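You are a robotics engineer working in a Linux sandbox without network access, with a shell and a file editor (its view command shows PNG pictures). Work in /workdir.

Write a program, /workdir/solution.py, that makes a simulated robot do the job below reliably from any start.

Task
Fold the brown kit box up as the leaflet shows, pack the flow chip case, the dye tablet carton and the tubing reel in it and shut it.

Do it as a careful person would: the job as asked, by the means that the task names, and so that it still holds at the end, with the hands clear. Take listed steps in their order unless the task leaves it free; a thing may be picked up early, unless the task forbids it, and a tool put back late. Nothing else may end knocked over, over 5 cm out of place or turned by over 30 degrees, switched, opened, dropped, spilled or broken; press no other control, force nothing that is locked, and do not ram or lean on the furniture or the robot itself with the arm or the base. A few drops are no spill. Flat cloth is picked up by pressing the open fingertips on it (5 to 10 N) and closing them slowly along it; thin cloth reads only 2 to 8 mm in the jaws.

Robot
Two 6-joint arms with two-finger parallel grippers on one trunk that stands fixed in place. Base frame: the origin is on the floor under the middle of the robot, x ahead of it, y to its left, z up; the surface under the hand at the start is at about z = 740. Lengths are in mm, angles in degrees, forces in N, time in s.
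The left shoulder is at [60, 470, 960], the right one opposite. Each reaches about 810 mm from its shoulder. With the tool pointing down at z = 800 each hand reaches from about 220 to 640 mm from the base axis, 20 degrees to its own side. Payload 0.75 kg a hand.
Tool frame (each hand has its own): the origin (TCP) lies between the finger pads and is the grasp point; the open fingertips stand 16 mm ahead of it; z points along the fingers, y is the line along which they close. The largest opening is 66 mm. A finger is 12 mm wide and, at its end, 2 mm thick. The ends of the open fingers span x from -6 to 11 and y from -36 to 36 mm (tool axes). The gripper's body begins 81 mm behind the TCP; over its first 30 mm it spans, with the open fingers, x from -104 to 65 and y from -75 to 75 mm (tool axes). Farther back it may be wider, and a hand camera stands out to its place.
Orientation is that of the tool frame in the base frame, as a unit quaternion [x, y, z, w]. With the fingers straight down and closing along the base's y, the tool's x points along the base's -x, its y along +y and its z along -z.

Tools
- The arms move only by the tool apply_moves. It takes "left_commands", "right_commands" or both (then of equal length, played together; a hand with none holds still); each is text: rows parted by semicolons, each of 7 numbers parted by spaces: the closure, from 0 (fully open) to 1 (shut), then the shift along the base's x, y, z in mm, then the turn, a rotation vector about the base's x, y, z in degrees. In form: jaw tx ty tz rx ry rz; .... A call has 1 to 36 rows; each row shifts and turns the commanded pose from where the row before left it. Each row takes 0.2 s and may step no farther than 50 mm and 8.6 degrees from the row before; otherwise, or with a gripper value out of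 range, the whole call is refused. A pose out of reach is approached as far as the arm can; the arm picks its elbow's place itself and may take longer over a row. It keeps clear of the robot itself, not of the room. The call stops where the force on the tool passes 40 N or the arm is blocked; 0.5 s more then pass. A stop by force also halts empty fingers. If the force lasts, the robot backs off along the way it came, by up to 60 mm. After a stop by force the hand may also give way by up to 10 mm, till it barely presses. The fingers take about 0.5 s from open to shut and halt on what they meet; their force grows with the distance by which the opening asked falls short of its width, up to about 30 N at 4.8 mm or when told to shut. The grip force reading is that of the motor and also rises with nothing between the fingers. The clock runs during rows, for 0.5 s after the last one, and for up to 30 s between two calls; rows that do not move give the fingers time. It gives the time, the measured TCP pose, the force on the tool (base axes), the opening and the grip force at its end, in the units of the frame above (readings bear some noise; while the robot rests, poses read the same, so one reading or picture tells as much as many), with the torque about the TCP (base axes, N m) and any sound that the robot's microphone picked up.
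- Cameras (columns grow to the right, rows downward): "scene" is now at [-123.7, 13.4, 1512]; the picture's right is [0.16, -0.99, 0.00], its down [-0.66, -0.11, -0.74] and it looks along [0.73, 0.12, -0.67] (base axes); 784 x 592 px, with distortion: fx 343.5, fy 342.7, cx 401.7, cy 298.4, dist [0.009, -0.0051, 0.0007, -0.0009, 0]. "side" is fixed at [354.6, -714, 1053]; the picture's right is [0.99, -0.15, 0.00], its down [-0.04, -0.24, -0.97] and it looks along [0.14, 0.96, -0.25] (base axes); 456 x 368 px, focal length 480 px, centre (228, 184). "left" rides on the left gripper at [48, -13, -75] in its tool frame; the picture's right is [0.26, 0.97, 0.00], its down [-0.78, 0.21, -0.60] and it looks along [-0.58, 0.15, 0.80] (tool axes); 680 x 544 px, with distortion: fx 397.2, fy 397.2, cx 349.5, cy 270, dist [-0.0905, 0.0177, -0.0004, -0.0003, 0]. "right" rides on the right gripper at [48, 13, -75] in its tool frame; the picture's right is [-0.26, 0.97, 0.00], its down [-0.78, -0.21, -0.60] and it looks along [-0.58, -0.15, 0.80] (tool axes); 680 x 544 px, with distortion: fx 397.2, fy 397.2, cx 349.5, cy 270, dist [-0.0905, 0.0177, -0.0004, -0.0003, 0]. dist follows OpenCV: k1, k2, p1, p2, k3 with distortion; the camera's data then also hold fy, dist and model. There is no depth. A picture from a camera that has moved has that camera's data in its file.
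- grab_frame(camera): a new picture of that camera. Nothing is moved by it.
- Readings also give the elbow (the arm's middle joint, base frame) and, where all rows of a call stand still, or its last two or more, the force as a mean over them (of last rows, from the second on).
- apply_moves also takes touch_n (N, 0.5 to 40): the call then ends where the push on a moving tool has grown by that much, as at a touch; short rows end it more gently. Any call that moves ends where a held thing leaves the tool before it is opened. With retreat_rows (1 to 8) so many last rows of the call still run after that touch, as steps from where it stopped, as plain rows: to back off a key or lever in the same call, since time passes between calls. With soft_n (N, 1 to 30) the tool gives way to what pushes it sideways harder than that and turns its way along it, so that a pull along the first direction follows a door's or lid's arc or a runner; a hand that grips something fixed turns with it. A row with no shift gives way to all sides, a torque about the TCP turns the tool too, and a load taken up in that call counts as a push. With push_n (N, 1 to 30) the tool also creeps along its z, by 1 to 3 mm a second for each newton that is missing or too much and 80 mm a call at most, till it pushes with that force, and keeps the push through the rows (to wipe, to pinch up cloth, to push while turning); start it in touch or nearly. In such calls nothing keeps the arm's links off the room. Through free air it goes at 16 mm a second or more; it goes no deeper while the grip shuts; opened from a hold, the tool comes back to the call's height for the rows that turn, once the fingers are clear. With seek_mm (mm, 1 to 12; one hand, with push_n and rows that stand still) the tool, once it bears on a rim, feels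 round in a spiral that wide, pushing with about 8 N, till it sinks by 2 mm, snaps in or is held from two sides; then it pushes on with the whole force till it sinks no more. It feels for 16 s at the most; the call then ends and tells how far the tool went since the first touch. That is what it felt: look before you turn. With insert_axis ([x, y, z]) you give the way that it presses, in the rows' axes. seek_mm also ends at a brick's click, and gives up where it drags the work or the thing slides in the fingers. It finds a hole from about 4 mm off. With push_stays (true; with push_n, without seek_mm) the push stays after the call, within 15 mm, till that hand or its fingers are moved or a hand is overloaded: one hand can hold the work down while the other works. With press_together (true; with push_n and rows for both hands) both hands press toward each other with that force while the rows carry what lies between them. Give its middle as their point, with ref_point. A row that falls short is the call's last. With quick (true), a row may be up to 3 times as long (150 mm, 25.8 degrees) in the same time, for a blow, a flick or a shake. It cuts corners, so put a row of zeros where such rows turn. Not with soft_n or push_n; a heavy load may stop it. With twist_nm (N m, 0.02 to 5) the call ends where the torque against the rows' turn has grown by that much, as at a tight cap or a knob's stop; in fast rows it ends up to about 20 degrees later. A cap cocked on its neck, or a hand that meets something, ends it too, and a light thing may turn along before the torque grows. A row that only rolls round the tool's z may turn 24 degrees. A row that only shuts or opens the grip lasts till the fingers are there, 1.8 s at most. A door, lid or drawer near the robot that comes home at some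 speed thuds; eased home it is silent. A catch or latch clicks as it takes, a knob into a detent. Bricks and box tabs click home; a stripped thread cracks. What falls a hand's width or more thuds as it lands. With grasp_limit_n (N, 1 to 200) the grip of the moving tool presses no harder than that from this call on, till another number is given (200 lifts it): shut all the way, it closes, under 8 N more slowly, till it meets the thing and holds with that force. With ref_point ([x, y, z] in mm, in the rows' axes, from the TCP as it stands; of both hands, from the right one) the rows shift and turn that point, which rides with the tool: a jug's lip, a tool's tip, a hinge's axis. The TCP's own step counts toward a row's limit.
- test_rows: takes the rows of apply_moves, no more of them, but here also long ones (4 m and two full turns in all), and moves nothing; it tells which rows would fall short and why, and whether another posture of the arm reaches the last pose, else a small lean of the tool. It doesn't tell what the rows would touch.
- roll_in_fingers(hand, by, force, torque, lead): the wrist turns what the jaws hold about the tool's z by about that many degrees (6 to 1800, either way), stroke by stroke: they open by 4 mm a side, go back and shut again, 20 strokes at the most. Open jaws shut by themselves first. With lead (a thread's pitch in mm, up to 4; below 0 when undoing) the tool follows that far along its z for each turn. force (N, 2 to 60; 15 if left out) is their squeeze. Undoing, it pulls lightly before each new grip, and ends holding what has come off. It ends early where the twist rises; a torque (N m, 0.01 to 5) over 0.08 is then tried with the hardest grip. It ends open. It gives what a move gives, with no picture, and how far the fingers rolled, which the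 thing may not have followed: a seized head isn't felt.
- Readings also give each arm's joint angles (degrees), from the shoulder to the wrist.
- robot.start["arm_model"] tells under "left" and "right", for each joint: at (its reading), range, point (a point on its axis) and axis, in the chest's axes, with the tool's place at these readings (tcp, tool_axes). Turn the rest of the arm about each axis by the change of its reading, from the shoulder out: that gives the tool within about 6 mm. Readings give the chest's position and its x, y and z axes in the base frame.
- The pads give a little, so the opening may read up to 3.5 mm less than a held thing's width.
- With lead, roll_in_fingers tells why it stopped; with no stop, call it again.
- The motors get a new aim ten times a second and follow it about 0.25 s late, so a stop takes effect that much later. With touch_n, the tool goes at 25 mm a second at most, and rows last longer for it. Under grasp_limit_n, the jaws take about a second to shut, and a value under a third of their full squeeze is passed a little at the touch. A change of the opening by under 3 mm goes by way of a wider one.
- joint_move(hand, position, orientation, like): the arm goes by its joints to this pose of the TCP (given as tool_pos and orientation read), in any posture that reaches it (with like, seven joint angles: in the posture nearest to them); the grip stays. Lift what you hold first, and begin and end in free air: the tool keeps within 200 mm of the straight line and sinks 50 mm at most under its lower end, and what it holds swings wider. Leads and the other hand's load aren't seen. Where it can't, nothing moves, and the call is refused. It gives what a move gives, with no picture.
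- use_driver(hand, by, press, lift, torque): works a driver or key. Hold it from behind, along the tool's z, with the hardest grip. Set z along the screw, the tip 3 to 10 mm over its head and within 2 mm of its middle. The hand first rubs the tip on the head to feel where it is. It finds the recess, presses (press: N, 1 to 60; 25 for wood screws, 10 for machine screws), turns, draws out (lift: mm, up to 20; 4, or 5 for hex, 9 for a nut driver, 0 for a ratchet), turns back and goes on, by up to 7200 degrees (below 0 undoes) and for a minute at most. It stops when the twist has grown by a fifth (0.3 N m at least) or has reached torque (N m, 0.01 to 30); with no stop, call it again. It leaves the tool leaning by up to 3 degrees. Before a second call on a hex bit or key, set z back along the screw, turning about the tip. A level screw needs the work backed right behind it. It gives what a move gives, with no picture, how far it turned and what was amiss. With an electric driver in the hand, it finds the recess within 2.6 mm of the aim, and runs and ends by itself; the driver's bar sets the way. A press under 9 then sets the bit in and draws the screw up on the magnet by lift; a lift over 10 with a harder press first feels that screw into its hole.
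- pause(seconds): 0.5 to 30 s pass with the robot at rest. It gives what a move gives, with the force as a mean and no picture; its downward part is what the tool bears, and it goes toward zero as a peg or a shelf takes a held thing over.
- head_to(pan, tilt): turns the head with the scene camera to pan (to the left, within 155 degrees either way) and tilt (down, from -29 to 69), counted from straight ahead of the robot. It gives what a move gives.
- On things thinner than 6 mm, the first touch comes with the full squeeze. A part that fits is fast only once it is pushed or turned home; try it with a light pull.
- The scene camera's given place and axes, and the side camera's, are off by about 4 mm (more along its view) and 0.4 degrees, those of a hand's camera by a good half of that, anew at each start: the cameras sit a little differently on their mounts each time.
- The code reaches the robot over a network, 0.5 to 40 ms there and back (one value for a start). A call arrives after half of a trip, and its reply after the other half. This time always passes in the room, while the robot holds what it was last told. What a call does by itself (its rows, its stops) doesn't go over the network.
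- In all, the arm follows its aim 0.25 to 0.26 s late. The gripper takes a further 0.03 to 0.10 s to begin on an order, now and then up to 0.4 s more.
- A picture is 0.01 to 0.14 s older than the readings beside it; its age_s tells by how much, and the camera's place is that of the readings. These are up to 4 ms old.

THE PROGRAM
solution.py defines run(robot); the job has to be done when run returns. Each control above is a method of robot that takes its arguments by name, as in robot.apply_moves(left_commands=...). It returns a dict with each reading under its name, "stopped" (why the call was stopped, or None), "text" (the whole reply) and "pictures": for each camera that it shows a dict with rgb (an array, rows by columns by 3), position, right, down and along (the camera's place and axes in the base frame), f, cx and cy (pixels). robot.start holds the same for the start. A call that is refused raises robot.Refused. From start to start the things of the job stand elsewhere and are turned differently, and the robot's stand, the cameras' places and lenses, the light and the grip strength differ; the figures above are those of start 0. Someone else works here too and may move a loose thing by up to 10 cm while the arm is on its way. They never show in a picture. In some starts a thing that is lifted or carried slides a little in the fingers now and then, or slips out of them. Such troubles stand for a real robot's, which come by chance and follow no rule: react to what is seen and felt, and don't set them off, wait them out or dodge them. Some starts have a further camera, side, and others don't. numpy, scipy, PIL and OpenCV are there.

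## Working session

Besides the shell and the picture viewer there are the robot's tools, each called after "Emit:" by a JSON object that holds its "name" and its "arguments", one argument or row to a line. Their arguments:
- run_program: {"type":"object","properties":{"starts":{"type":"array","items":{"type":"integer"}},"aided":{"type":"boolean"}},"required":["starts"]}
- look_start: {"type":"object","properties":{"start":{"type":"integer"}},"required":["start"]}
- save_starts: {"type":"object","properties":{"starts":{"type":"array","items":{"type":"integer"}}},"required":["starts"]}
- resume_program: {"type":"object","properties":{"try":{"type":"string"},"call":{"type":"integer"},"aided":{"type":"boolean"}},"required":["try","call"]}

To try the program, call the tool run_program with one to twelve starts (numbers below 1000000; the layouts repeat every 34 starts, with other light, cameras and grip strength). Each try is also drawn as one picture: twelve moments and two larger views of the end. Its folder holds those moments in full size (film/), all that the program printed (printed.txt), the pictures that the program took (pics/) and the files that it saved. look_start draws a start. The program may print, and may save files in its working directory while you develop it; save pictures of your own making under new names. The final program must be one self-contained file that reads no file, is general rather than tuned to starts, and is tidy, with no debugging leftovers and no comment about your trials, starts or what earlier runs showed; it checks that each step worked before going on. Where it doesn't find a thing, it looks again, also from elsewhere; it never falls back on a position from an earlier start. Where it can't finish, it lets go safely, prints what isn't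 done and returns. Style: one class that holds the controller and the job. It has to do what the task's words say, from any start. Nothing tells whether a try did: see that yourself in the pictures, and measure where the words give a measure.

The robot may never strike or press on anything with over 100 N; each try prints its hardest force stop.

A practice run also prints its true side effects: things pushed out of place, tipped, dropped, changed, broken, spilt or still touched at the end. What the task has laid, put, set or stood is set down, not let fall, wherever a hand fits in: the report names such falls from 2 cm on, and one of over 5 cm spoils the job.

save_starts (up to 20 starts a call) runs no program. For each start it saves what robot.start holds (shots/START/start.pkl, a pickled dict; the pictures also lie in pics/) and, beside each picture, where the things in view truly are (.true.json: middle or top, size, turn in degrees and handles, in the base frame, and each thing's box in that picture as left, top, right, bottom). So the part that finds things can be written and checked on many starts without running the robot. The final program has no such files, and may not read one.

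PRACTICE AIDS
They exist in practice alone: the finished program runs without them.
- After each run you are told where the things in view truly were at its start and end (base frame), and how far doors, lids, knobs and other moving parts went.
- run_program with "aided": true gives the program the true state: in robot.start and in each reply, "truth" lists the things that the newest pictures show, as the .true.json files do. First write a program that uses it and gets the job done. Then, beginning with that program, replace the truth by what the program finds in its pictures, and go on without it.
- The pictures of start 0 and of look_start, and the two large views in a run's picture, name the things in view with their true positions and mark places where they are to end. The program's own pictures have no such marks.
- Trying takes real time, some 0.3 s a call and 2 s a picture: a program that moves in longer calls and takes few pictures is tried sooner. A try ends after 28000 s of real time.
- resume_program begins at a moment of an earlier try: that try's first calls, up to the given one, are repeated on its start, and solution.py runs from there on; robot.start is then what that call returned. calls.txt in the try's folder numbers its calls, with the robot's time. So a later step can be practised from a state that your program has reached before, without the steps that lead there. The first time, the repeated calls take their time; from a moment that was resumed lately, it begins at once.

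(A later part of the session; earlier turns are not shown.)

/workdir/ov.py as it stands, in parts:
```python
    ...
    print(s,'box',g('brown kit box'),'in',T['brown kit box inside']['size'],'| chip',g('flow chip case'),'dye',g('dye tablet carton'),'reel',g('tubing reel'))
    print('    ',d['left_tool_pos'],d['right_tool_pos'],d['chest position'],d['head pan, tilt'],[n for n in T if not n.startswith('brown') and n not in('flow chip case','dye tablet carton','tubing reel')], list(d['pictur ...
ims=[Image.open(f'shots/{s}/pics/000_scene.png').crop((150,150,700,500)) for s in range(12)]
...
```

View /workdir/pics/a.png

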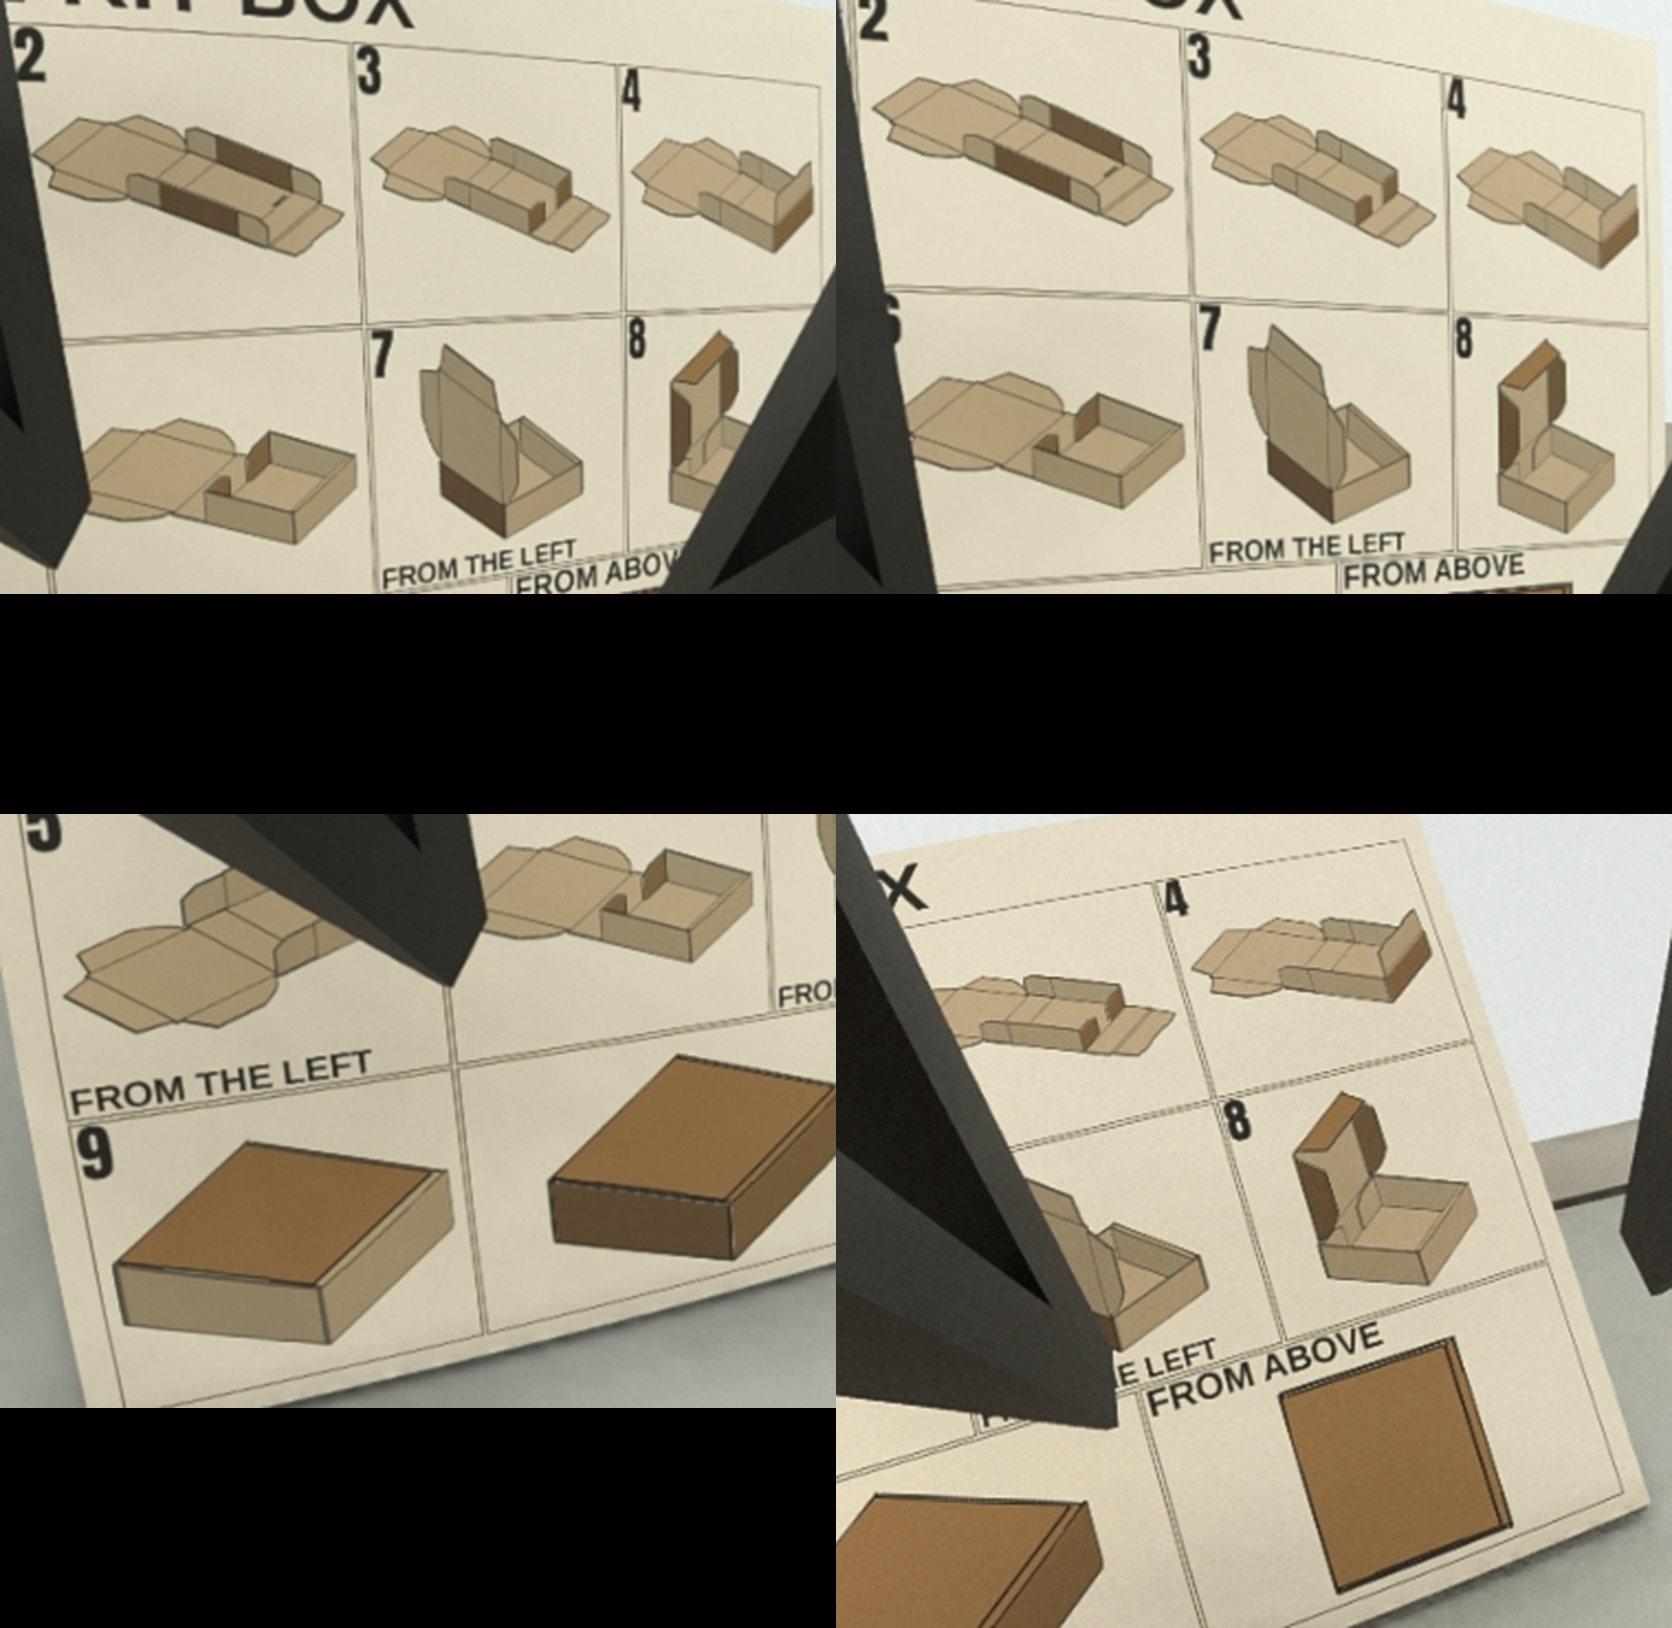

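```bash
cd /workdir; mkdir -p dev; cat > dev/util.py <<'E'
import numpy as np, cv2, json, glob, pickle
from scipy.spatial.transform import Rotation as Rot
def truth(s):
    T={}
    for f in glob.glob(f'/workdir/shots/{s}/pics/*.true.json'):
        for t in json.load(open(f))['things']: T[t['name']]=t
    return T
def start(s): return pickle.load(open(f'/workdir/shots/{s}/start.pkl','rb'))
def proj(p,X):
    R=np.array([p['right'],p['down'],p['along']]); Y=(np.asarray(X)-p['position'])@R.T
    x,y=Y[...,0]/Y[...,2],Y[...,1]/Y[...,2]; k1,k2,p1,p2,k3=p.get('dist',np.zeros(5)); r=x*x+y*y; g=1+k1*r+k2*r*r
    return np.stack([p['f']*(x*g+2*p1*x*y+p2*(r+2*x*x))+p['cx'],p.get('fy',p['f'])*(y*g+p1*(r+2*y*y)+2*p2*x*y)+p['cy']],-1)
def fk(m,q):
    T=np.eye(4)
    for i in range(7):
        a=np.array(m['axis'][i]); 
        if not a.any(): continue
        R=Rot.from_rotvec(a/np.linalg.norm(a)*np.radians(q[i]-m['at'][i])).as_matrix(); p=np.array(m['point'][i])
        A=np.eye(4); A[:3,:3]=R; A[:3,3]=p-R@p; T=T@A
    B=np.eye(4); B[:3,:3]=np.array(m['tool_axes']).T; B[:3,3]=m['tcp']
    return T@B
E
cat > t1.py <<'E'
import sys; sys.path.insert(0,'dev')
from util import *
np.set_printoptions(precision=2,suppress=True)
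L=pickle.load(open('runs/004_start0/log.pkl','rb')); S=start(0)
for r in L:
    if 'left_tool_pos' in r:
        T=fk(S['arm_model']['left'],r['left_joint angles']); print(T[:3,3]+[0,0,960]-r['left_tool_pos'], np.degrees((Rot.from_matrix(T[:3,:3])*Rot.from_quat(r['left_orientation']).inv()).as_rotvec()), r['left_joint angles'])
for s in (0,1,2):
  for h in ('left','right'):
    m=start(s)['arm_model'][h]
    q=[0,0,0,0,0,0,0]; T=np.eye(4); out=[]
    for i in range(7):
        a=np.array(m['axis'][i]); p=np.array(m['point'][i])
        if not a.any(): continue
        out.append(((T[:3,:3]@p+T[:3,3]).round(1).tolist(),(T[:3,:3]@a).round(3).tolist()))
        R=Rot.from_rotvec(a/np.linalg.norm(a)*np.radians(q[i]-m['at'][i])).as_matrix()
        A=np.eye(4); A[:3,:3]=R; A[:3,3]=p-R@p; T=T@A
    print(h,out,fk(m,q).round(3).tolist())
ims=[]
for s in range(34):
    p=start(s)['pictures']['scene']
    xs,ys=np.meshgrid(np.arange(900,100,-4.),np.arange(640,-640,-4.),indexing='ij')
    uv=proj(p,np.stack([xs,ys,xs*0+740],-1)).astype(np.float32)
    im=cv2.remap(p['rgb'],uv[...,0],uv[...,1],cv2.INTER_LINEAR)[...,::-1].copy()
    for x in (300,500,700): im[(900-x)//4,::4]=(0,0,255)
    im[::4,160]=(0,0,255)
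    cv2.putText(im,str(s),(5,20),0,.6,(0,0,255),2); ims.append(im)
ims+= [ims[0]*0]*1
cv2.imwrite('pics/a.png',np.vstack([np.hstack(ims[i:i+5]) for i in range(0,35,5)]))
E
python3 t1.py
```

```text
[-0.35  0.14 -0.1 ] [ 0.02 -0.04 -0.04] [17.4, -4.1, 0.0, 95.9, 0.0, 89.4, 17.2]
[ 0.01 -0.17 -0.03] [-0.04  0.04  0.02] [34.4, 39.7, 0.0, 58.0, -1.4, 62.9, 5.3]
[ 0.17 -0.09  0.44] [-0.11  0.   -0.04] [31.3, 56.3, 0.0, 18.8, -0.1, 88.4, 1.6]
[ 0.27  0.28 -0.32] [0.06 0.   0.01] [31.3, 56.6, 0.0, 18.3, -0.2, 88.8, 1.5]
[0.41 0.13 0.37] [-0.01 -0.04  0.09] [27.6, 49.0, 0.0, 41.5, -0.2, 103.8, -2.3]
[ 0.51  0.15 -0.1 ] [ 0.01 -0.02 -0.02] [18.8, 60.3, 0.0, 36.9, -2.1, 96.2, -11.0]
[ 0.23 -0.01 -0.02] [ 0.04 -0.08  0.09] [35.0, 63.5, 0.0, 15.5, 1.3, 113.6, 5.1]
[0.24 0.2  0.16] [ 0.15 -0.02  0.04] [35.0, 64.6, 0.0, 14.4, 1.3, 114.8, 5.3]
[-0.35 -0.16 -0.05] [-0.02  0.07 -0.12] [-14.2, 5.1, 0.0, 104.8, 0.8, 69.1, -14.3]
[-0.05 -0.16 -0.05] [-0.02  0.07 -0.12] [-14.2, 5.1, 0.0, 104.8, 0.8, 69.1, -14.3]
[ 0.15 -0.16  0.05] [-0.02  0.07 -0.12] [-14.2, 5.1, 0.0, 104.8, 0.8, 69.1, -14.3]
[-0.    0.45  0.3 ] [-0.02  0.07 -0.02] [-14.3, 5.0, 0.0, 104.9, 0.8, 69.1, -14.3]
[0.1  0.45 0.3 ] [-0.02  0.07 -0.02] [-14.3, 5.0, 0.0, 104.9, 0.8, 69.1, -14.3]
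left [([60.0, 470.0, -48.0], [0.0, 0.0, -1.0]), ([60.0, 470.0, 0.0], [0.0, 1.0, 0.0]), ([119.6, 470.0, 300.0], [0.0, 1.0, -0.0]), ([119.7, 470.0, 500.0], [-0.0, -0.0, -1.0]), ([119.7, 470.0, 600.0], [-0.0, 1.0, -0.0]), ([119.6, 470.0, 704.7], [-0.0, 0.0, -1.0])] [[1.0, 0.001, -0.001, 119.59], [-0.001, 1.0, -0.0, 470.024], [0.001, 0.0, 1.0, 799.734], [0.0, 0.0, 0.0, 1.0]]
right [([60.0, -470.0, -48.1], [0.0, 0.0, 1.0]), ([60.0, -470.0, 0.0], [-0.0, 1.0, 0.0]), ([119.5, -470.0, 300.0], [-0.0, 1.0, 0.0]), ([119.5, -470.0, 500.0], [-0.0, 0.0, 1.0]), ([119.4, -470.0, 600.0], [-0.0, 1.0, -0.0]), ([119.4, -470.0, 704.9], [0.0, -0.0, 1.0])] [[1.0, -0.001, -0.001, 119.397], [0.001, 1.0, -0.0, -469.962], [0.001, -0.0, 1.0, 799.784], [0.0, 0.0, 0.0, 1.0]]
left [([60.0, 470.0, -48.0], [0.0, 0.0, -1.0]), ([60.0, 470.0, 0.0], [0.0, 1.0, 0.0]), ([119.5, 470.0, 300.0], [0.0, 1.0, 0.0]), ([119.5, 470.0, 500.0], [-0.0, 0.0, -1.0]), ([119.6, 470.0, 600.1], [0.0, 1.0, 0.0]), ([119.6, 470.0, 704.8], [-0.0, -0.0, -1.0])] [[1.0, 0.001, -0.001, 119.541], [-0.001, 1.0, 0.0, 470.041], [0.001, -0.0, 1.0, 799.822], [0.0, 0.0, 0.0, 1.0]]
right [([60.0, -470.0, -48.1], [0.0, 0.0, 1.0]), ([60.0, -470.0, 0.0], [-0.0, 1.0, 0.0]), ([119.6, -470.0, 300.1], [-0.0, 1.0, -0.0]), ([119.6, -470.0, 500.0], [-0.0, 0.0, 1.0]), ([119.6, -470.0, 600.0], [-0.0, 1.0, 0.0]), ([119.6, -470.0, 704.8], [-0.0, -0.0, 1.0])] [[1.0, -0.001, -0.001, 119.505], [0.001, 1.0, -0.0, -469.982], [0.001, 0.0, 1.0, 799.79], [0.0, 0.0, 0.0, 1.0]]
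left [([60.0, 470.0, -48.0], [0.0, 0.0, -1.0]), ([60.0, 470.0, 0.0], [0.0, 1.0, 0.0]), ([119.6, 470.0, 300.0], [0.0, 1.0, 0.0]), ([119.6, 470.0, 499.9], [-0.0, 0.0, -1.0]), ([119.6, 470.0, 600.0], [0.0, 1.0, 0.0]), ([119.7, 470.0, 704.8], [-0.0, -0.0, -1.0])] [[1.0, 0.001, -0.001, 119.583], [-0.001, 1.0, 0.0, 470.014], [0.001, 0.0, 1.0, 799.77], [0.0, 0.0, 0.0, 1.0]]
right [([60.0, -470.0, -48.0], [0.0, 0.0, 1.0]), ([60.0, -470.0, -0.0], [0.0, 1.0, 0.0]), ([119.5, -470.0, 300.0], [0.0, 1.0, 0.0]), ([119.5, -470.0, 500.0], [-0.0, 0.0, 1.0]), ([119.4, -470.1, 599.9], [0.0, 1.0, -0.0]), ([119.4, -470.0, 704.7], [-0.0, 0.0, 1.0])] [[1.0, -0.001, -0.001, 119.334], [0.001, 1.0, 0.0, -470.049], [0.001, 0.0, 1.0, 799.699], [0.0, 0.0, 0.0, 1.0]]
```

View /workdir/pics/a.png

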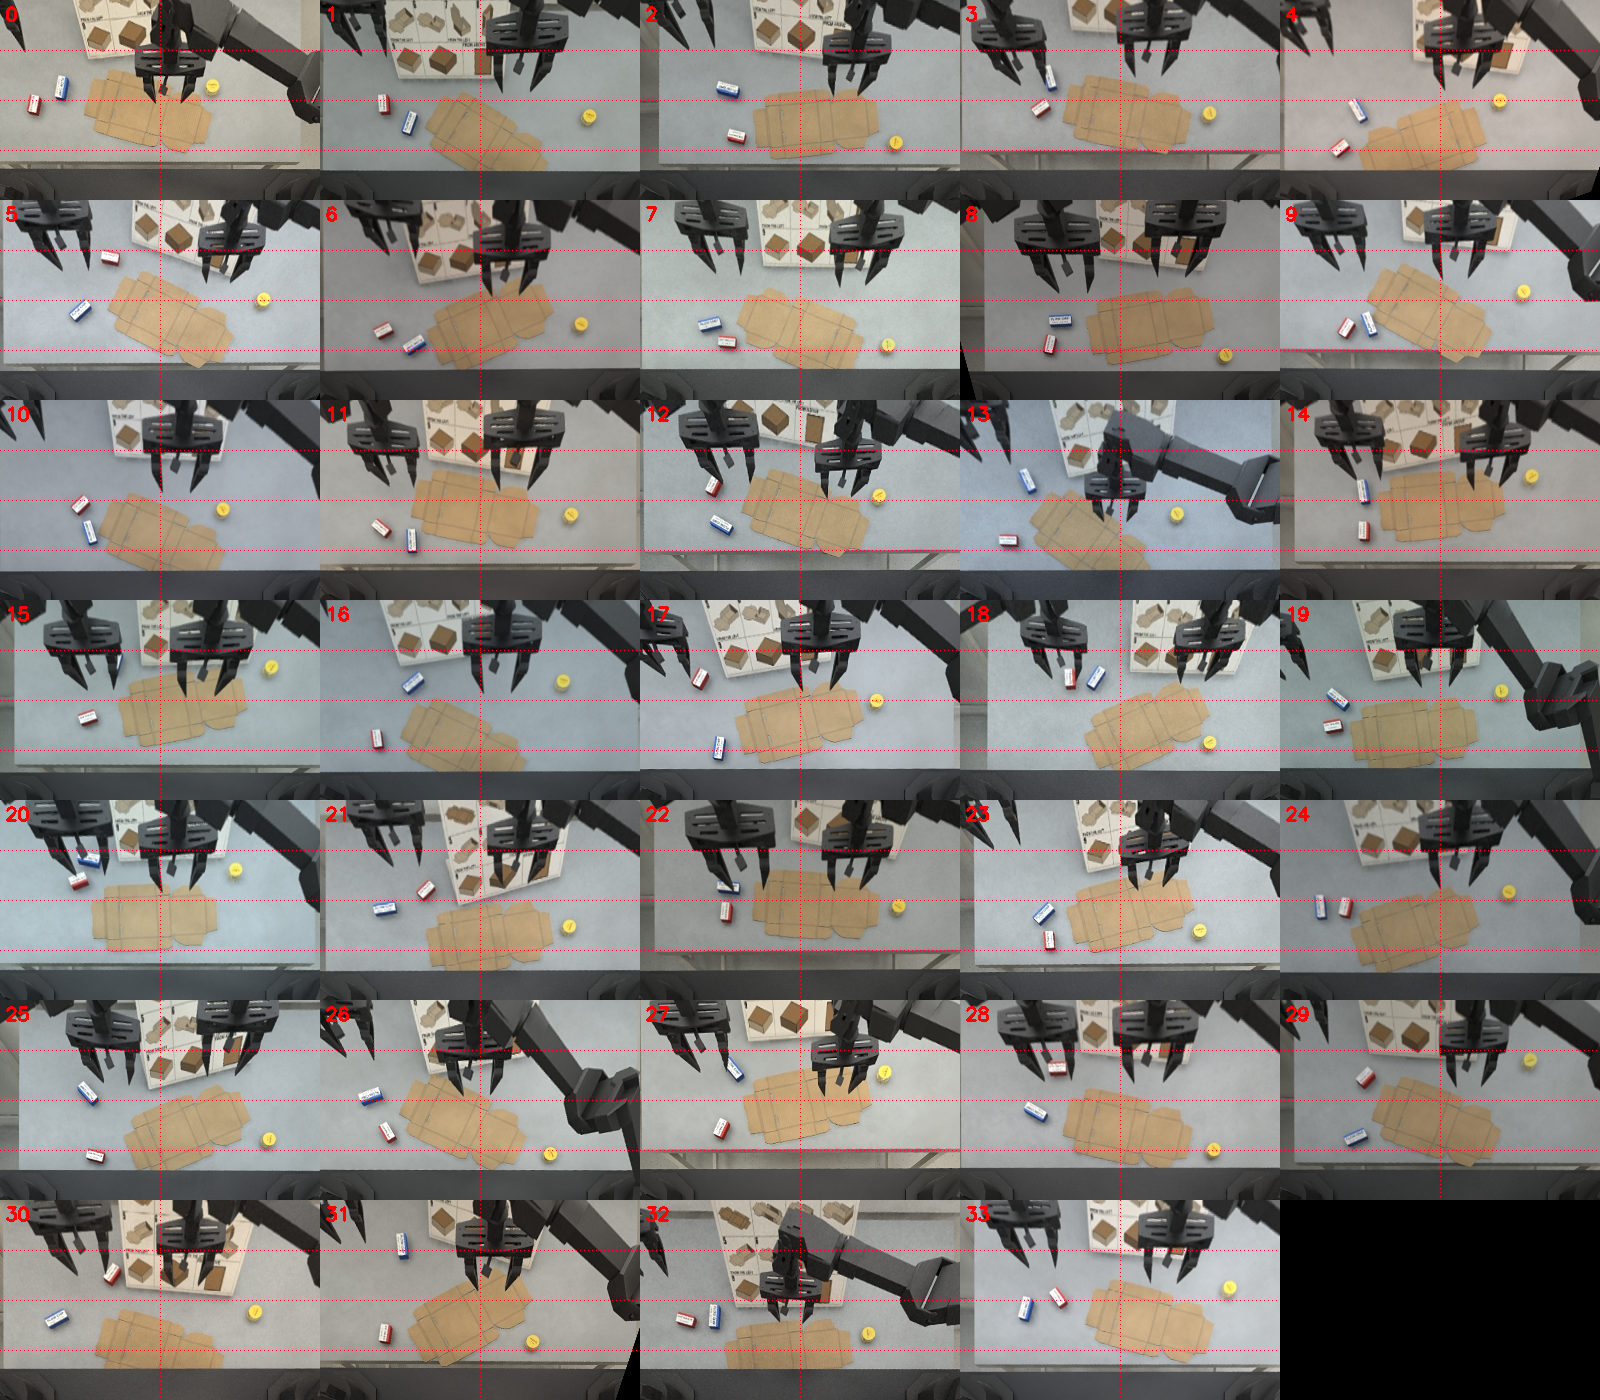

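```bash
cd /workdir; cat > dev/kin.py <<'E'
import math
import pickle
import time

import cv2
import numpy as np
from scipy.spatial.transform import Rotation

HANDS = ("left", "right")
SIDE = {"left": 1.0, "right": -1.0}
EX, EY, EZ = np.eye(3)
SHOULDER = {"left": np.array([60.0, 470.0, 960.0]), "right": np.array([60.0, -470.0, 960.0])}
UPPER_ARM = np.array([59.55, 0.0, 300.0])
FOREARM, WRIST_TO_TCP, TIP = 300.0, 199.8, 16.0
OPENING = 66.0


def unit(v):
    v = np.asarray(v, float)
    return v / np.linalg.norm(v)


def turn(axis, degrees):
    return cv2.Rodrigues(unit(axis) * math.radians(degrees))[0]


def pose(R=np.eye(3), p=(0, 0, 0)):
    T = np.eye(4)
    T[:3, :3], T[:3, 3] = R, p
    return T


def inverse(T):
    return pose(T[:3, :3].T, -T[:3, :3].T @ T[:3, 3])


def carry(T, points):
    return np.asarray(points, float) @ T[:3, :3].T + T[:3, 3]


def rotvec(R):
    return Rotation.from_matrix(R).as_rotvec(degrees=True)


def from_rotvec(v):
    return cv2.Rodrigues(np.radians(np.asarray(v, float)))[0]


def arm_frames(hand, q):
    """Frames of the six joints and of the TCP at the joint angles q."""
    frames, T = [], pose(p=SHOULDER[hand])
    links = ((EZ, 0 * EZ), (EY, 0 * EZ), (EY, UPPER_ARM), (EZ, FOREARM * EZ), (EY, 0 * EZ), (EZ, 0 * EZ))
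    for (axis, offset), angle in zip(links, q):
        T = T @ pose(turn(axis, angle), offset)
        frames.append(T)
    return frames + [T @ pose(p=WRIST_TO_TCP * EZ)]


def arm_angles(hand, T):
    """Joint angles that put the TCP at T (elbow up), or None beyond the reach."""
    w = T[:3, 3] - WRIST_TO_TCP * T[:3, 2] - SHOULDER[hand]
    upper, far = np.linalg.norm(UPPER_ARM), np.linalg.norm(w)
    c = (far ** 2 - upper ** 2 - FOREARM ** 2) / (2 * upper * FOREARM)
    if abs(c) > 1:
        return None
    bend, crook = math.acos(c), math.atan2(UPPER_ARM[0], UPPER_ARM[2])
    lean = math.atan2(math.hypot(w[0], w[1]), w[2]) - math.atan2(FOREARM * math.sin(bend), upper + FOREARM * c)
    q = np.degrees([math.atan2(w[1], w[0]), lean - crook, bend + crook])
    M = (turn(EZ, q[0]) @ turn(EY, q[1] + q[2])).T @ T[:3, :3]
    wrist = [math.atan2(M[1, 2], M[0, 2]), math.acos(np.clip(M[2, 2], -1, 1)), math.atan2(M[2, 1], -M[2, 0])]
    return np.concatenate([q, np.degrees(wrist)])
E
cat > exp1.py <<'E'
DOWN=turn(EY,180)
def run(robot):
    s=robot.start
    rd=lambda r,h: pose(Rotation.from_quat(r[h+'_orientation']).as_matrix(),r[h+'_tool_pos'])
    cmd={h:rd(s,h) for h in HANDS}
    box=[t for t in s['truth'] if t['name']=='brown kit box'][0]; c=np.array(box['centre'])
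    log=[]
    def go(h,T,jaw=0):
        d=T[:3,3]-cmd[h][:3,3]; rv=rotvec(T[:3,:3]@cmd[h][:3,:3].T)
        n=int(max(np.linalg.norm(d)/30,np.linalg.norm(rv)/8))+1
        row=' '.join('%.3f'%v for v in [jaw,*(d/n),*(rv/n)])
        r=robot.apply_moves(**{h+'_commands':';'.join([row]*n+['%f 0 0 0 0 0 0'%jaw]*3)})
        cmd[h]=T
        e=[l for l in r['text'].split('\n') if 'reach' in l]
        if e or r['stopped']: print(e,r['stopped'])
        return r
    def ok(h,T):
        for t in np.linspace(0,1,8):
            A=pose(from_rotvec(t*rotvec(T[:3,:3]@cmd[h][:3,:3].T))@cmd[h][:3,:3],cmd[h][:3,3]*(1-t)+t*T[:3,3]); q=arm_angles(h,A)
            if q is None or q[2]<24 or q[1]>66 or not 15<q[4]<120 or abs(q[5])>150 or abs(q[3])>120: return False
        return True
    rng=np.random.default_rng(1)
    for h in HANDS: go(h,pose(DOWN,[350,SIDE[h]*380,1000]))
    log.append(('scene',None,None,robot.grab_frame(camera='scene')['pictures']['scene']))
    for h in HANDS:
        k=0
        while k<22:
            a=rng.uniform(0,360); R=turn([np.cos(a),np.sin(a),0],rng.uniform(0,50))@turn(EZ,-SIDE[h]*rng.uniform(-50,150))@DOWN
            along=R@np.array([-.58,.15*SIDE[h],.8]); tgt=c+[rng.uniform(-60,60),rng.uniform(-100,120) if h=='left' else rng.uniform(-220,60),0]
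            p=tgt-along*rng.uniform(210,330)-R@np.array([48,-13*SIDE[h],-75])
            T=pose(R,p)
            if along[2]>-.7 or p[2]<820 or not 280<p[0]<c[0]+100 or (p-200*R[:,2])[0]<220 or not ok(h,T): continue
            r=go(h,T); k+=1
            log.append((h,T,r,robot.grab_frame(camera=h)['pictures'][h]))
        go(h,pose(DOWN,[350,SIDE[h]*380,1000]))
    pickle.dump(log,open('log.pkl','wb'))
E
cat dev/kin.py exp1.py > solution.py
```

```text
(no output)
```

Emit:
{"name": "run_program", "arguments": {
  "starts": [2,8],
  "aided": true
}}

```text
start 2: the program ran to its end; ended at 142 s after 93 calls; force stops 0; side effects: none; picture: runs/005_start2/film.png
truly, at the start (base frame, mm): brown kit box middle [409.0, 7.0, 741.0], turned -174.0 degrees; flow chip case middle [539.0, 295.0, 749.0], turned 75.0 degrees; brown kit box inside top [409.0, 6.0, 743.0], turned -174.0 degrees; dye tablet carton middle [351.0, 259.0, 749.0], turned 76.0 degrees; tubing reel middle [324.0, -370.0, 749.0], turned -8.0 degrees; brown kit box right back ear middle [312.0, -105.0, 741.0], turned to 0.0 degrees (shut 90.0, open 0.0); brown kit box right lid wing middle [333.0, -204.0, 741.0], turned to 0.0 degrees (shut 90.0, open 0.0); brown kit box back wall middle [419.0, -95.0, 741.0], turned to -0.0 degrees (shut 90.0, open 0.0); brown kit box lid middle [429.0, -191.0, 741.0], turned to 0.0 degrees (shut 90.0, open 0.0); brown kit box right side middle [302.0, -4.0, 741.0], turned to -0.0 degrees (shut 90.0, open 0.0); brown kit box inner wall middle [393.0, 166.0, 741.0], turned to -0.0 degrees (shut 90.0, open 0.0); brown kit box lid flap middle [438.0, -283.0, 741.0], turned to 0.0 degrees (shut 90.0, open 0.0); brown kit box wall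 top middle [395.0, 138.0, 741.0], turned to -0.0 degrees (shut 90.0, open 0.0); brown kit box left back ear middle [525.0, -83.0, 741.0], turned to 0.0 degrees (shut 90.0, open 0.0); brown kit box left lid wing middle [525.0, -185.0, 741.0], turned to 0.0 degrees (shut 90.0, open 0.0); brown kit box front wall middle [398.0, 109.0, 741.0], turned to -0.0 degrees (shut 90.0, open 0.0)
truly, at the end (base frame, mm): brown kit box middle [409.0, 7.0, 741.0], turned -174.0 degrees; flow chip case middle [539.0, 295.0, 749.0], turned 75.0 degrees; brown kit box inside top [409.0, 6.0, 743.0], turned -174.0 degrees; dye tablet carton middle [351.0, 259.0, 749.0], turned 76.0 degrees; tubing reel middle [324.0, -370.0, 749.0], turned -8.0 degrees; brown kit box lid flap middle [438.0, -283.0, 741.0], turned to 0.0 degrees (shut 90.0, open 0.0); brown kit box right lid wing middle [333.0, -204.0, 741.0], turned to 0.0 degrees (shut 90.0, open 0.0); brown kit box lid middle [429.0, -191.0, 741.0], turned to 0.0 degrees (shut 90.0, open 0.0); brown kit box inner wall middle [393.0, 166.0, 741.0], turned to -0.0 degrees (shut 90.0, open 0.0); brown kit box wall top middle [395.0, 138.0, 741.0], turned to -0.0 degrees (shut 90.0, open 0.0); brown kit box left lid wing middle [525.0, -185.0, 741.0], turned to 0.0 degrees (shut 90.0, open 0.0); brown kit box front wall middle [398.0, 109.0, 741.0], turned to -0.0 degrees (shut 90.0, open 0.0); brown kit box right back ear middle [312.0, -105.0, 741.0], turned to 0.0 degrees (shut 90.0, open 0.0); brown kit box right front ear middle [292.0, 98.0, 741.0], turned to -0.0 degrees (shut 90.0, open 0.0); brown kit box back wall middle [419.0, -95.0, 741.0], turned to -0.0 degrees (shut 90.0, open 0.0); brown kit box left front ear middle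 [505.0, 120.0, 741.0], turned to -0.0 degrees (shut 90.0, open 0.0)
truly, parts that move: brown kit box right back ear turns from 90 (shut) to 0 (open) degrees: 0 at the start, 0 to 0 on the way, 0 at the end; brown kit box right lid wing turns from 90 (shut) to 0 (open) degrees: 0 at the start, 0 to 0 on the way, 0 at the end; brown kit box back wall turns from 90 (shut) to 0 (open) degrees: -0 at the start, -0 to -0 on the way, -0 at the end; brown kit box lid turns from 90 (shut) to 0 (open) degrees: 0 at the start, 0 to 0 on the way, 0 at the end; brown kit box right side turns from 90 (shut) to 0 (open) degrees: -0 at the start, -0 to -0 on the way, -0 at the end; brown kit box inner wall turns from 90 (shut) to 0 (open) degrees: -0 at the start, -0 to -0 on the way, -0 at the end; brown kit box lid flap turns from 90 (shut) to 0 (open) degrees: 0 at the start, 0 to 0 on the way, 0 at the end; brown kit box wall top turns from 90 (shut) to 0 (open) degrees: -0 at the start, -0 to -0 on the way, -0 at the end

start 8: the program ran to its end; ended at 151 s after 93 calls; force stops 0; side effects: none; picture: runs/005_start8/film.png
truly, at the start (base frame, mm): brown kit box middle [395.0, -67.0, 741.0], turned -170.0 degrees; flow chip case middle [415.0, 224.0, 749.0], turned -87.0 degrees; brown kit box inside top [395.0, -69.0, 743.0], turned -170.0 degrees; dye tablet carton middle [320.0, 267.0, 749.0], turned -13.0 degrees; tubing reel middle [276.0, -424.0, 749.0], turned -158.0 degrees; brown kit box right back ear middle [308.0, -187.0, 741.0], turned to 0.0 degrees (shut 90.0, open 0.0); brown kit box right side middle [290.0, -87.0, 741.0], turned to -0.0 degrees (shut 90.0, open 0.0); brown kit box back wall middle [413.0, -168.0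, 741.0], turned to -0.0 degrees (shut 90.0, open 0.0); brown kit box right front ear middle [271.0, 14.0, 741.0], turned to -0.0 degrees (shut 90.0, open 0.0); brown kit box inner wall middle [366.0, 90.0, 741.0], turned to -0.0 degrees (shut 90.0, open 0.0); brown kit box wall top middle [371.0, 62.0, 741.0], turned to -0.0 degrees (shut 90.0, open 0.0); brown kit box right lid wing middle [336.0, -284.0, 741.0], turned to 0.0 degrees (shut 90.0, open 0.0); brown kit box front wall middle [377.0, 33.0, 741.0], turned to -0.0 degrees (shut 90.0, open 0.0); brown kit box lid middle [431.0, -263.0, 741.0], turned to 0.0 degrees (shut 90.0, open 0.0); brown kit box left back ear middle [519.0, -148.0, 741.0], turned to 0.0 degrees (shut 90.0, open 0.0); brown kit box left side middle [500.0, -48.0, 741.0], turned to -0.0 degrees (shut 90.0, open 0.0)
truly, at the end (base frame, mm): brown kit box middle [395.0, -67.0, 741.0], turned -170.0 degrees; flow chip case middle [415.0, 224.0, 749.0], turned -87.0 degrees; brown kit box inside top [395.0, -69.0, 743.0], turned -170.0 degrees; dye tablet carton middle [320.0, 267.0, 749.0], turned -13.0 degrees; tubing reel middle [276.0, -424.0, 749.0], turned -158.0 degrees; brown kit box right lid wing middle [336.0, -284.0, 741.0], turned to 0.0 degrees (shut 90.0, open 0.0); brown kit box lid flap middle [447.0, -354.0, 741.0], turned to 0.0 degrees (shut 90.0, open 0.0); brown kit box lid middle [431.0, -263.0, 741.0], turned to 0.0 degrees (shut 90.0, open 0.0); brown kit box right back ear middle [308.0, -187.0, 741.0], turned to 0.0 degrees (shut 90.0, open 0.0); brown kit box left lid wing middle [526.0, -249.0, 741.0], turned to 0.0 degrees (shut 90.0, open 0.0); brown kit box back wall middle [413.0, -168.0, 741.0], turned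 to -0.0 degrees (shut 90.0, open 0.0); brown kit box inner wall middle [366.0, 90.0, 741.0], turned to -0.0 degrees (shut 90.0, open 0.0); brown kit box left back ear middle [519.0, -148.0, 741.0], turned to 0.0 degrees (shut 90.0, open 0.0); brown kit box right side middle [290.0, -87.0, 741.0], turned to -0.0 degrees (shut 90.0, open 0.0); brown kit box wall top middle [371.0, 62.0, 741.0], turned to -0.0 degrees (shut 90.0, open 0.0); brown kit box front wall middle [377.0, 33.0, 741.0], turned to -0.0 degrees (shut 90.0, open 0.0)
truly, parts that move: brown kit box right back ear turns from 90 (shut) to 0 (open) degrees: 0 at the start, 0 to 0 on the way, 0 at the end; brown kit box right side turns from 90 (shut) to 0 (open) degrees: -0 at the start, -0 to -0 on the way, -0 at the end; brown kit box back wall turns from 90 (shut) to 0 (open) degrees: -0 at the start, -0 to -0 on the way, -0 at the end; brown kit box right front ear turns from 90 (shut) to 0 (open) degrees: -0 at the start, -0 to -0 on the way, -0 at the end; brown kit box inner wall turns from 90 (shut) to 0 (open) degrees: -0 at the start, -0 to -0 on the way, -0 at the end; brown kit box wall top turns from 90 (shut) to 0 (open) degrees: -0 at the start, -0 to -0 on the way, -0 at the end; brown kit box right lid wing turns from 90 (shut) to 0 (open) degrees: 0 at the start, 0 to 0 on the way, 0 at the end; brown kit box front wall turns from 90 (shut) to 0 (open) degrees: -0 at the start, -0 to -0 on the way, -0 at the end
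```

```bash
cd /workdir; ls runs
```

```text
003_start0
004_start0
005_start2
005_start8
```

```bash
cd /workdir; cat > t2.py <<'E'
import sys; sys.path.insert(0,'dev')
from util import *
from kin import *
from scipy.optimize import least_squares
from scipy.ndimage import map_coordinates
np.set_printoptions(precision=2,suppress=True,linewidth=150)
half=[(0,-183),(22,-183),(24,-186),(56,-186),(58,-183),(77,-183),(77,-134),(80,-131),(115,-131),(131,-118),(131,-73),(132.7,-73),(132.7,73),(131,73),(131,112),(112,130),(80,130),(80,137),(100,148),(116,180),(116,252),(79,265),(79,270.5),(75,270.5),(65,313),(0,313)]
def outline(half): return np.array(half+[(-u,v) for u,v in half[-2:0:-1]],float)
def samples(P,step=4):
    X=[];N=[]
    for a,b in zip(P,np.roll(P,-1,0)):
        L=np.linalg.norm(b-a)
        if L<9: continue
        d=(b-a)/L
        for t in np.arange(3,L-2.9,step): X.append([*(a+d*t),3]); N.append([d[1],-d[0],0])
    return np.array(X),np.array(N)
def boxT(s):
    T=truth(s); piv={'back wall':(0,76.5),'front wall':(0,-76.5),'inner wall':(0,-134.4),'lid':(0,127.6),'lid flap':(0,270.5),'right side':(81.5,0),'wall top':(0,-127.6),'right back ear':(107.8,73.2),'right front ear':(107.8,-73.2),'left back ear':(-107.8,73.2),'right lid wing':(77.1,199.3),'left lid wing':(-77.1,199.3)}
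    A=[];B=[]
    for k,v in piv.items():
        if 'brown kit box '+k in T: A.append(complex(*v)); B.append(complex(*T['brown kit box '+k]['pivot'][:2]))
    A=np.array(A);B=np.array(B); r=np.sum((B-B.mean())*np.conj(A-A.mean())); r/=abs(r); c=B.mean()-r*A.mean()
    return pose(turn(EZ,np.degrees(np.angle(r))),[c.real,c.imag,740])
def camT(p): 
    R=np.array([p['right'],p['down'],p['along']]).T; U,_,V=np.linalg.svd(R); return pose(U@V,p['position'])
def withT(p,T): return {**p,'position':T[:3,3],'right':T[:3,0],'down':T[:3,1],'along':T[:3,2]}
def brown(rgb):
    f=cv2.GaussianBlur(rgb.astype(np.float32),(0,0),.8); return (f[...,0]-f[...,2])/(f.sum(-1)+30), f.sum(-1)/3
def fit(p,B,P,T=None):
    X,N=samples(P); Xw=carry(B,X); Nw=N@B[:3,:3].T
    br,lum=brown(p['rgb']); T=camT(p) if T is None else T; H,W=br.shape
    ok=cv2.erode((cv2.morphologyEx((lum>85).astype(np.uint8),cv2.MORPH_CLOSE,np.ones((9,9)))),np.ones((7,7)))
    for rad in (45,30,15,8,4,3):
        facing=((T[:3,3]-Xw)*Nw).sum(1)>0; Xs=Xw-np.outer(facing,[0,0,3])*0
        q=withT(p,T); uv=proj(q,Xs); tt=proj(q,Xs+np.cross([0,0,1],Nw))-uv; n=np.stack([-tt[:,1],tt[:,0]],1); n/=np.linalg.norm(n,axis=1,keepdims=True); n*=np.sign(((proj(q,Xs+Nw)-uv)*n).sum(1))[:,None]
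        ts=np.arange(-rad-2,rad+2.01,.5); S=uv[:,None]+ts[None,:,None]*n[:,None]
        rb=br*(lum*3+30)/500
        v=map_coordinates(rb,[S[...,1],S[...,0]],order=1,mode='nearest'); m=map_coordinates(ok,[S[...,1],S[...,0]],order=0,cval=0)
        g=(v[:,:-4]-v[:,4:])*m[:,2:-2]; k=g[:,1:-1].argmax(1)+1; i=np.arange(len(k)); a,b,c=g[i,k-1],g[i,k],g[i,k+1]
        off=ts[2:-2][k]+.25*(a-c)/np.minimum(a-2*b+c,-1e-6).clip(None,-1e-6); good=(b>.035)&(a<=b)&(c<=b)&(carry(inverse(T),Xs)[:,2]>.6*np.linalg.norm(Xs-T[:3,3],axis=1))
        tgt=(uv+off[:,None]*n)[good]
        if good.sum()<20: return T,0,9,9
        f=lambda x:((proj(withT(p,T@pose(from_rotvec(x[3:]),x[:3])),Xs[good])-tgt)*n[good]).sum(1)
        r=least_squares(lambda x:np.r_[f(x),x*[.1,.1,.1,.2,.2,.2]],np.zeros(6),loss='cauchy',f_scale=rad/6); T=T@pose(from_rotvec(r.x[3:]),r.x[:3])
    return T,good.sum(),np.median(abs(f(r.x*0))),np.sqrt(np.trace(np.linalg.inv(r.jac.T@r.jac)[:3,:3]))
if __name__=='__main__':
    exec(open('half.py').read())
    P=outline(half); us,vs=np.meshgrid(np.arange(145,-145,-.333),np.arange(-200,325,.333),indexing='ij'); acc=0;wt=0; res=[]
    for s in (2,8):
        B=boxT(s)
        for h,C,r,p in pickle.load(open(f'runs/005_start{s}/log.pkl','rb')):
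            T,n,e,sd=fit(p,B,P); T0=camT(p)
            res.append((s,h,C,r and {k:v for k,v in r.items() if k not in('truth',)},T0,T,n,e,sd))
            if n>100 and e<.8 and h!='scene':
                uv=proj(withT(p,T),carry(B,np.stack([us,vs,us*0+3],-1))).astype(np.float32)
                im=cv2.remap(p['rgb'],uv[...,0],uv[...,1],cv2.INTER_LINEAR).astype(np.float32)
                ok=cv2.erode(cv2.morphologyEx((p['rgb'].mean(-1)>85).astype(np.uint8),cv2.MORPH_CLOSE,np.ones((9,9))),np.ones((7,7)),borderValue=0)
                w=cv2.remap(ok,uv[...,0],uv[...,1],0)[...,None]*(250/np.linalg.norm(carry(B,np.stack([us,vs,us*0+3],-1))-T[:3,3],axis=-1)[...,None])**6; acc=acc+im*w; wt=wt+w
    print([(r[6],round(float(r[7]),2)) for r in res][::3])
    pickle.dump(res,open('fit.pkl','wb'))
    im=(acc/(wt+1e-9)).astype(np.uint8)[...,::-1].copy()
    for u in range(-140,141,10):
        for v in range(-200,325,10): cv2.circle(im,(int((v+200)/.333),int((145-u)/.333)),2 if u%50==0 and v%50==0 else 0,(255,0,0),-1)
    cv2.polylines(im,[np.int32(np.stack([(P[:,1]+200)/.333,(145-P[:,0])/.333],1).round())],True,(0,0,255),1)
    cv2.imwrite('pics/a.png',im)
E
echo "" > half.py; time python3 t2.py
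```

```text
[(np.int64(337), 0.25), (np.int64(206), 0.49), (np.int64(292), 0.38), (np.int64(187), 0.44), (np.int64(219), 0.53), (np.int64(120), 0.5), (np.int64(167), 0.25), (np.int64(181), 0.51), (np.int64(192), 0.54), (np.int64(135), 0.49), (np.int64(167), 0.23), (np.int64(128), 0.21), (np.int64(213), 0.22), (np.int64(112), 0.23), (np.int64(260), 0.26), (np.int64(334), 0.27), (np.int64(163), 0.56), (np.int64(187), 0.32), (np.int64(224), 0.61), (np.int64(127), 0.33), (np.int64(233), 0.59), (np.int64(223), 0.52), (np.int64(284), 0.63), (np.int64(115), 0.18), (np.int64(267), 0.25), (np.int64(134), 0.26), (np.int64(64), 0.49), (np.int64(215), 0.25), (np.int64(130), 0.45), (np.int64(271), 0.22)]
real	0m29.035s
user	0m26.055s
sys	0m3.660s
```

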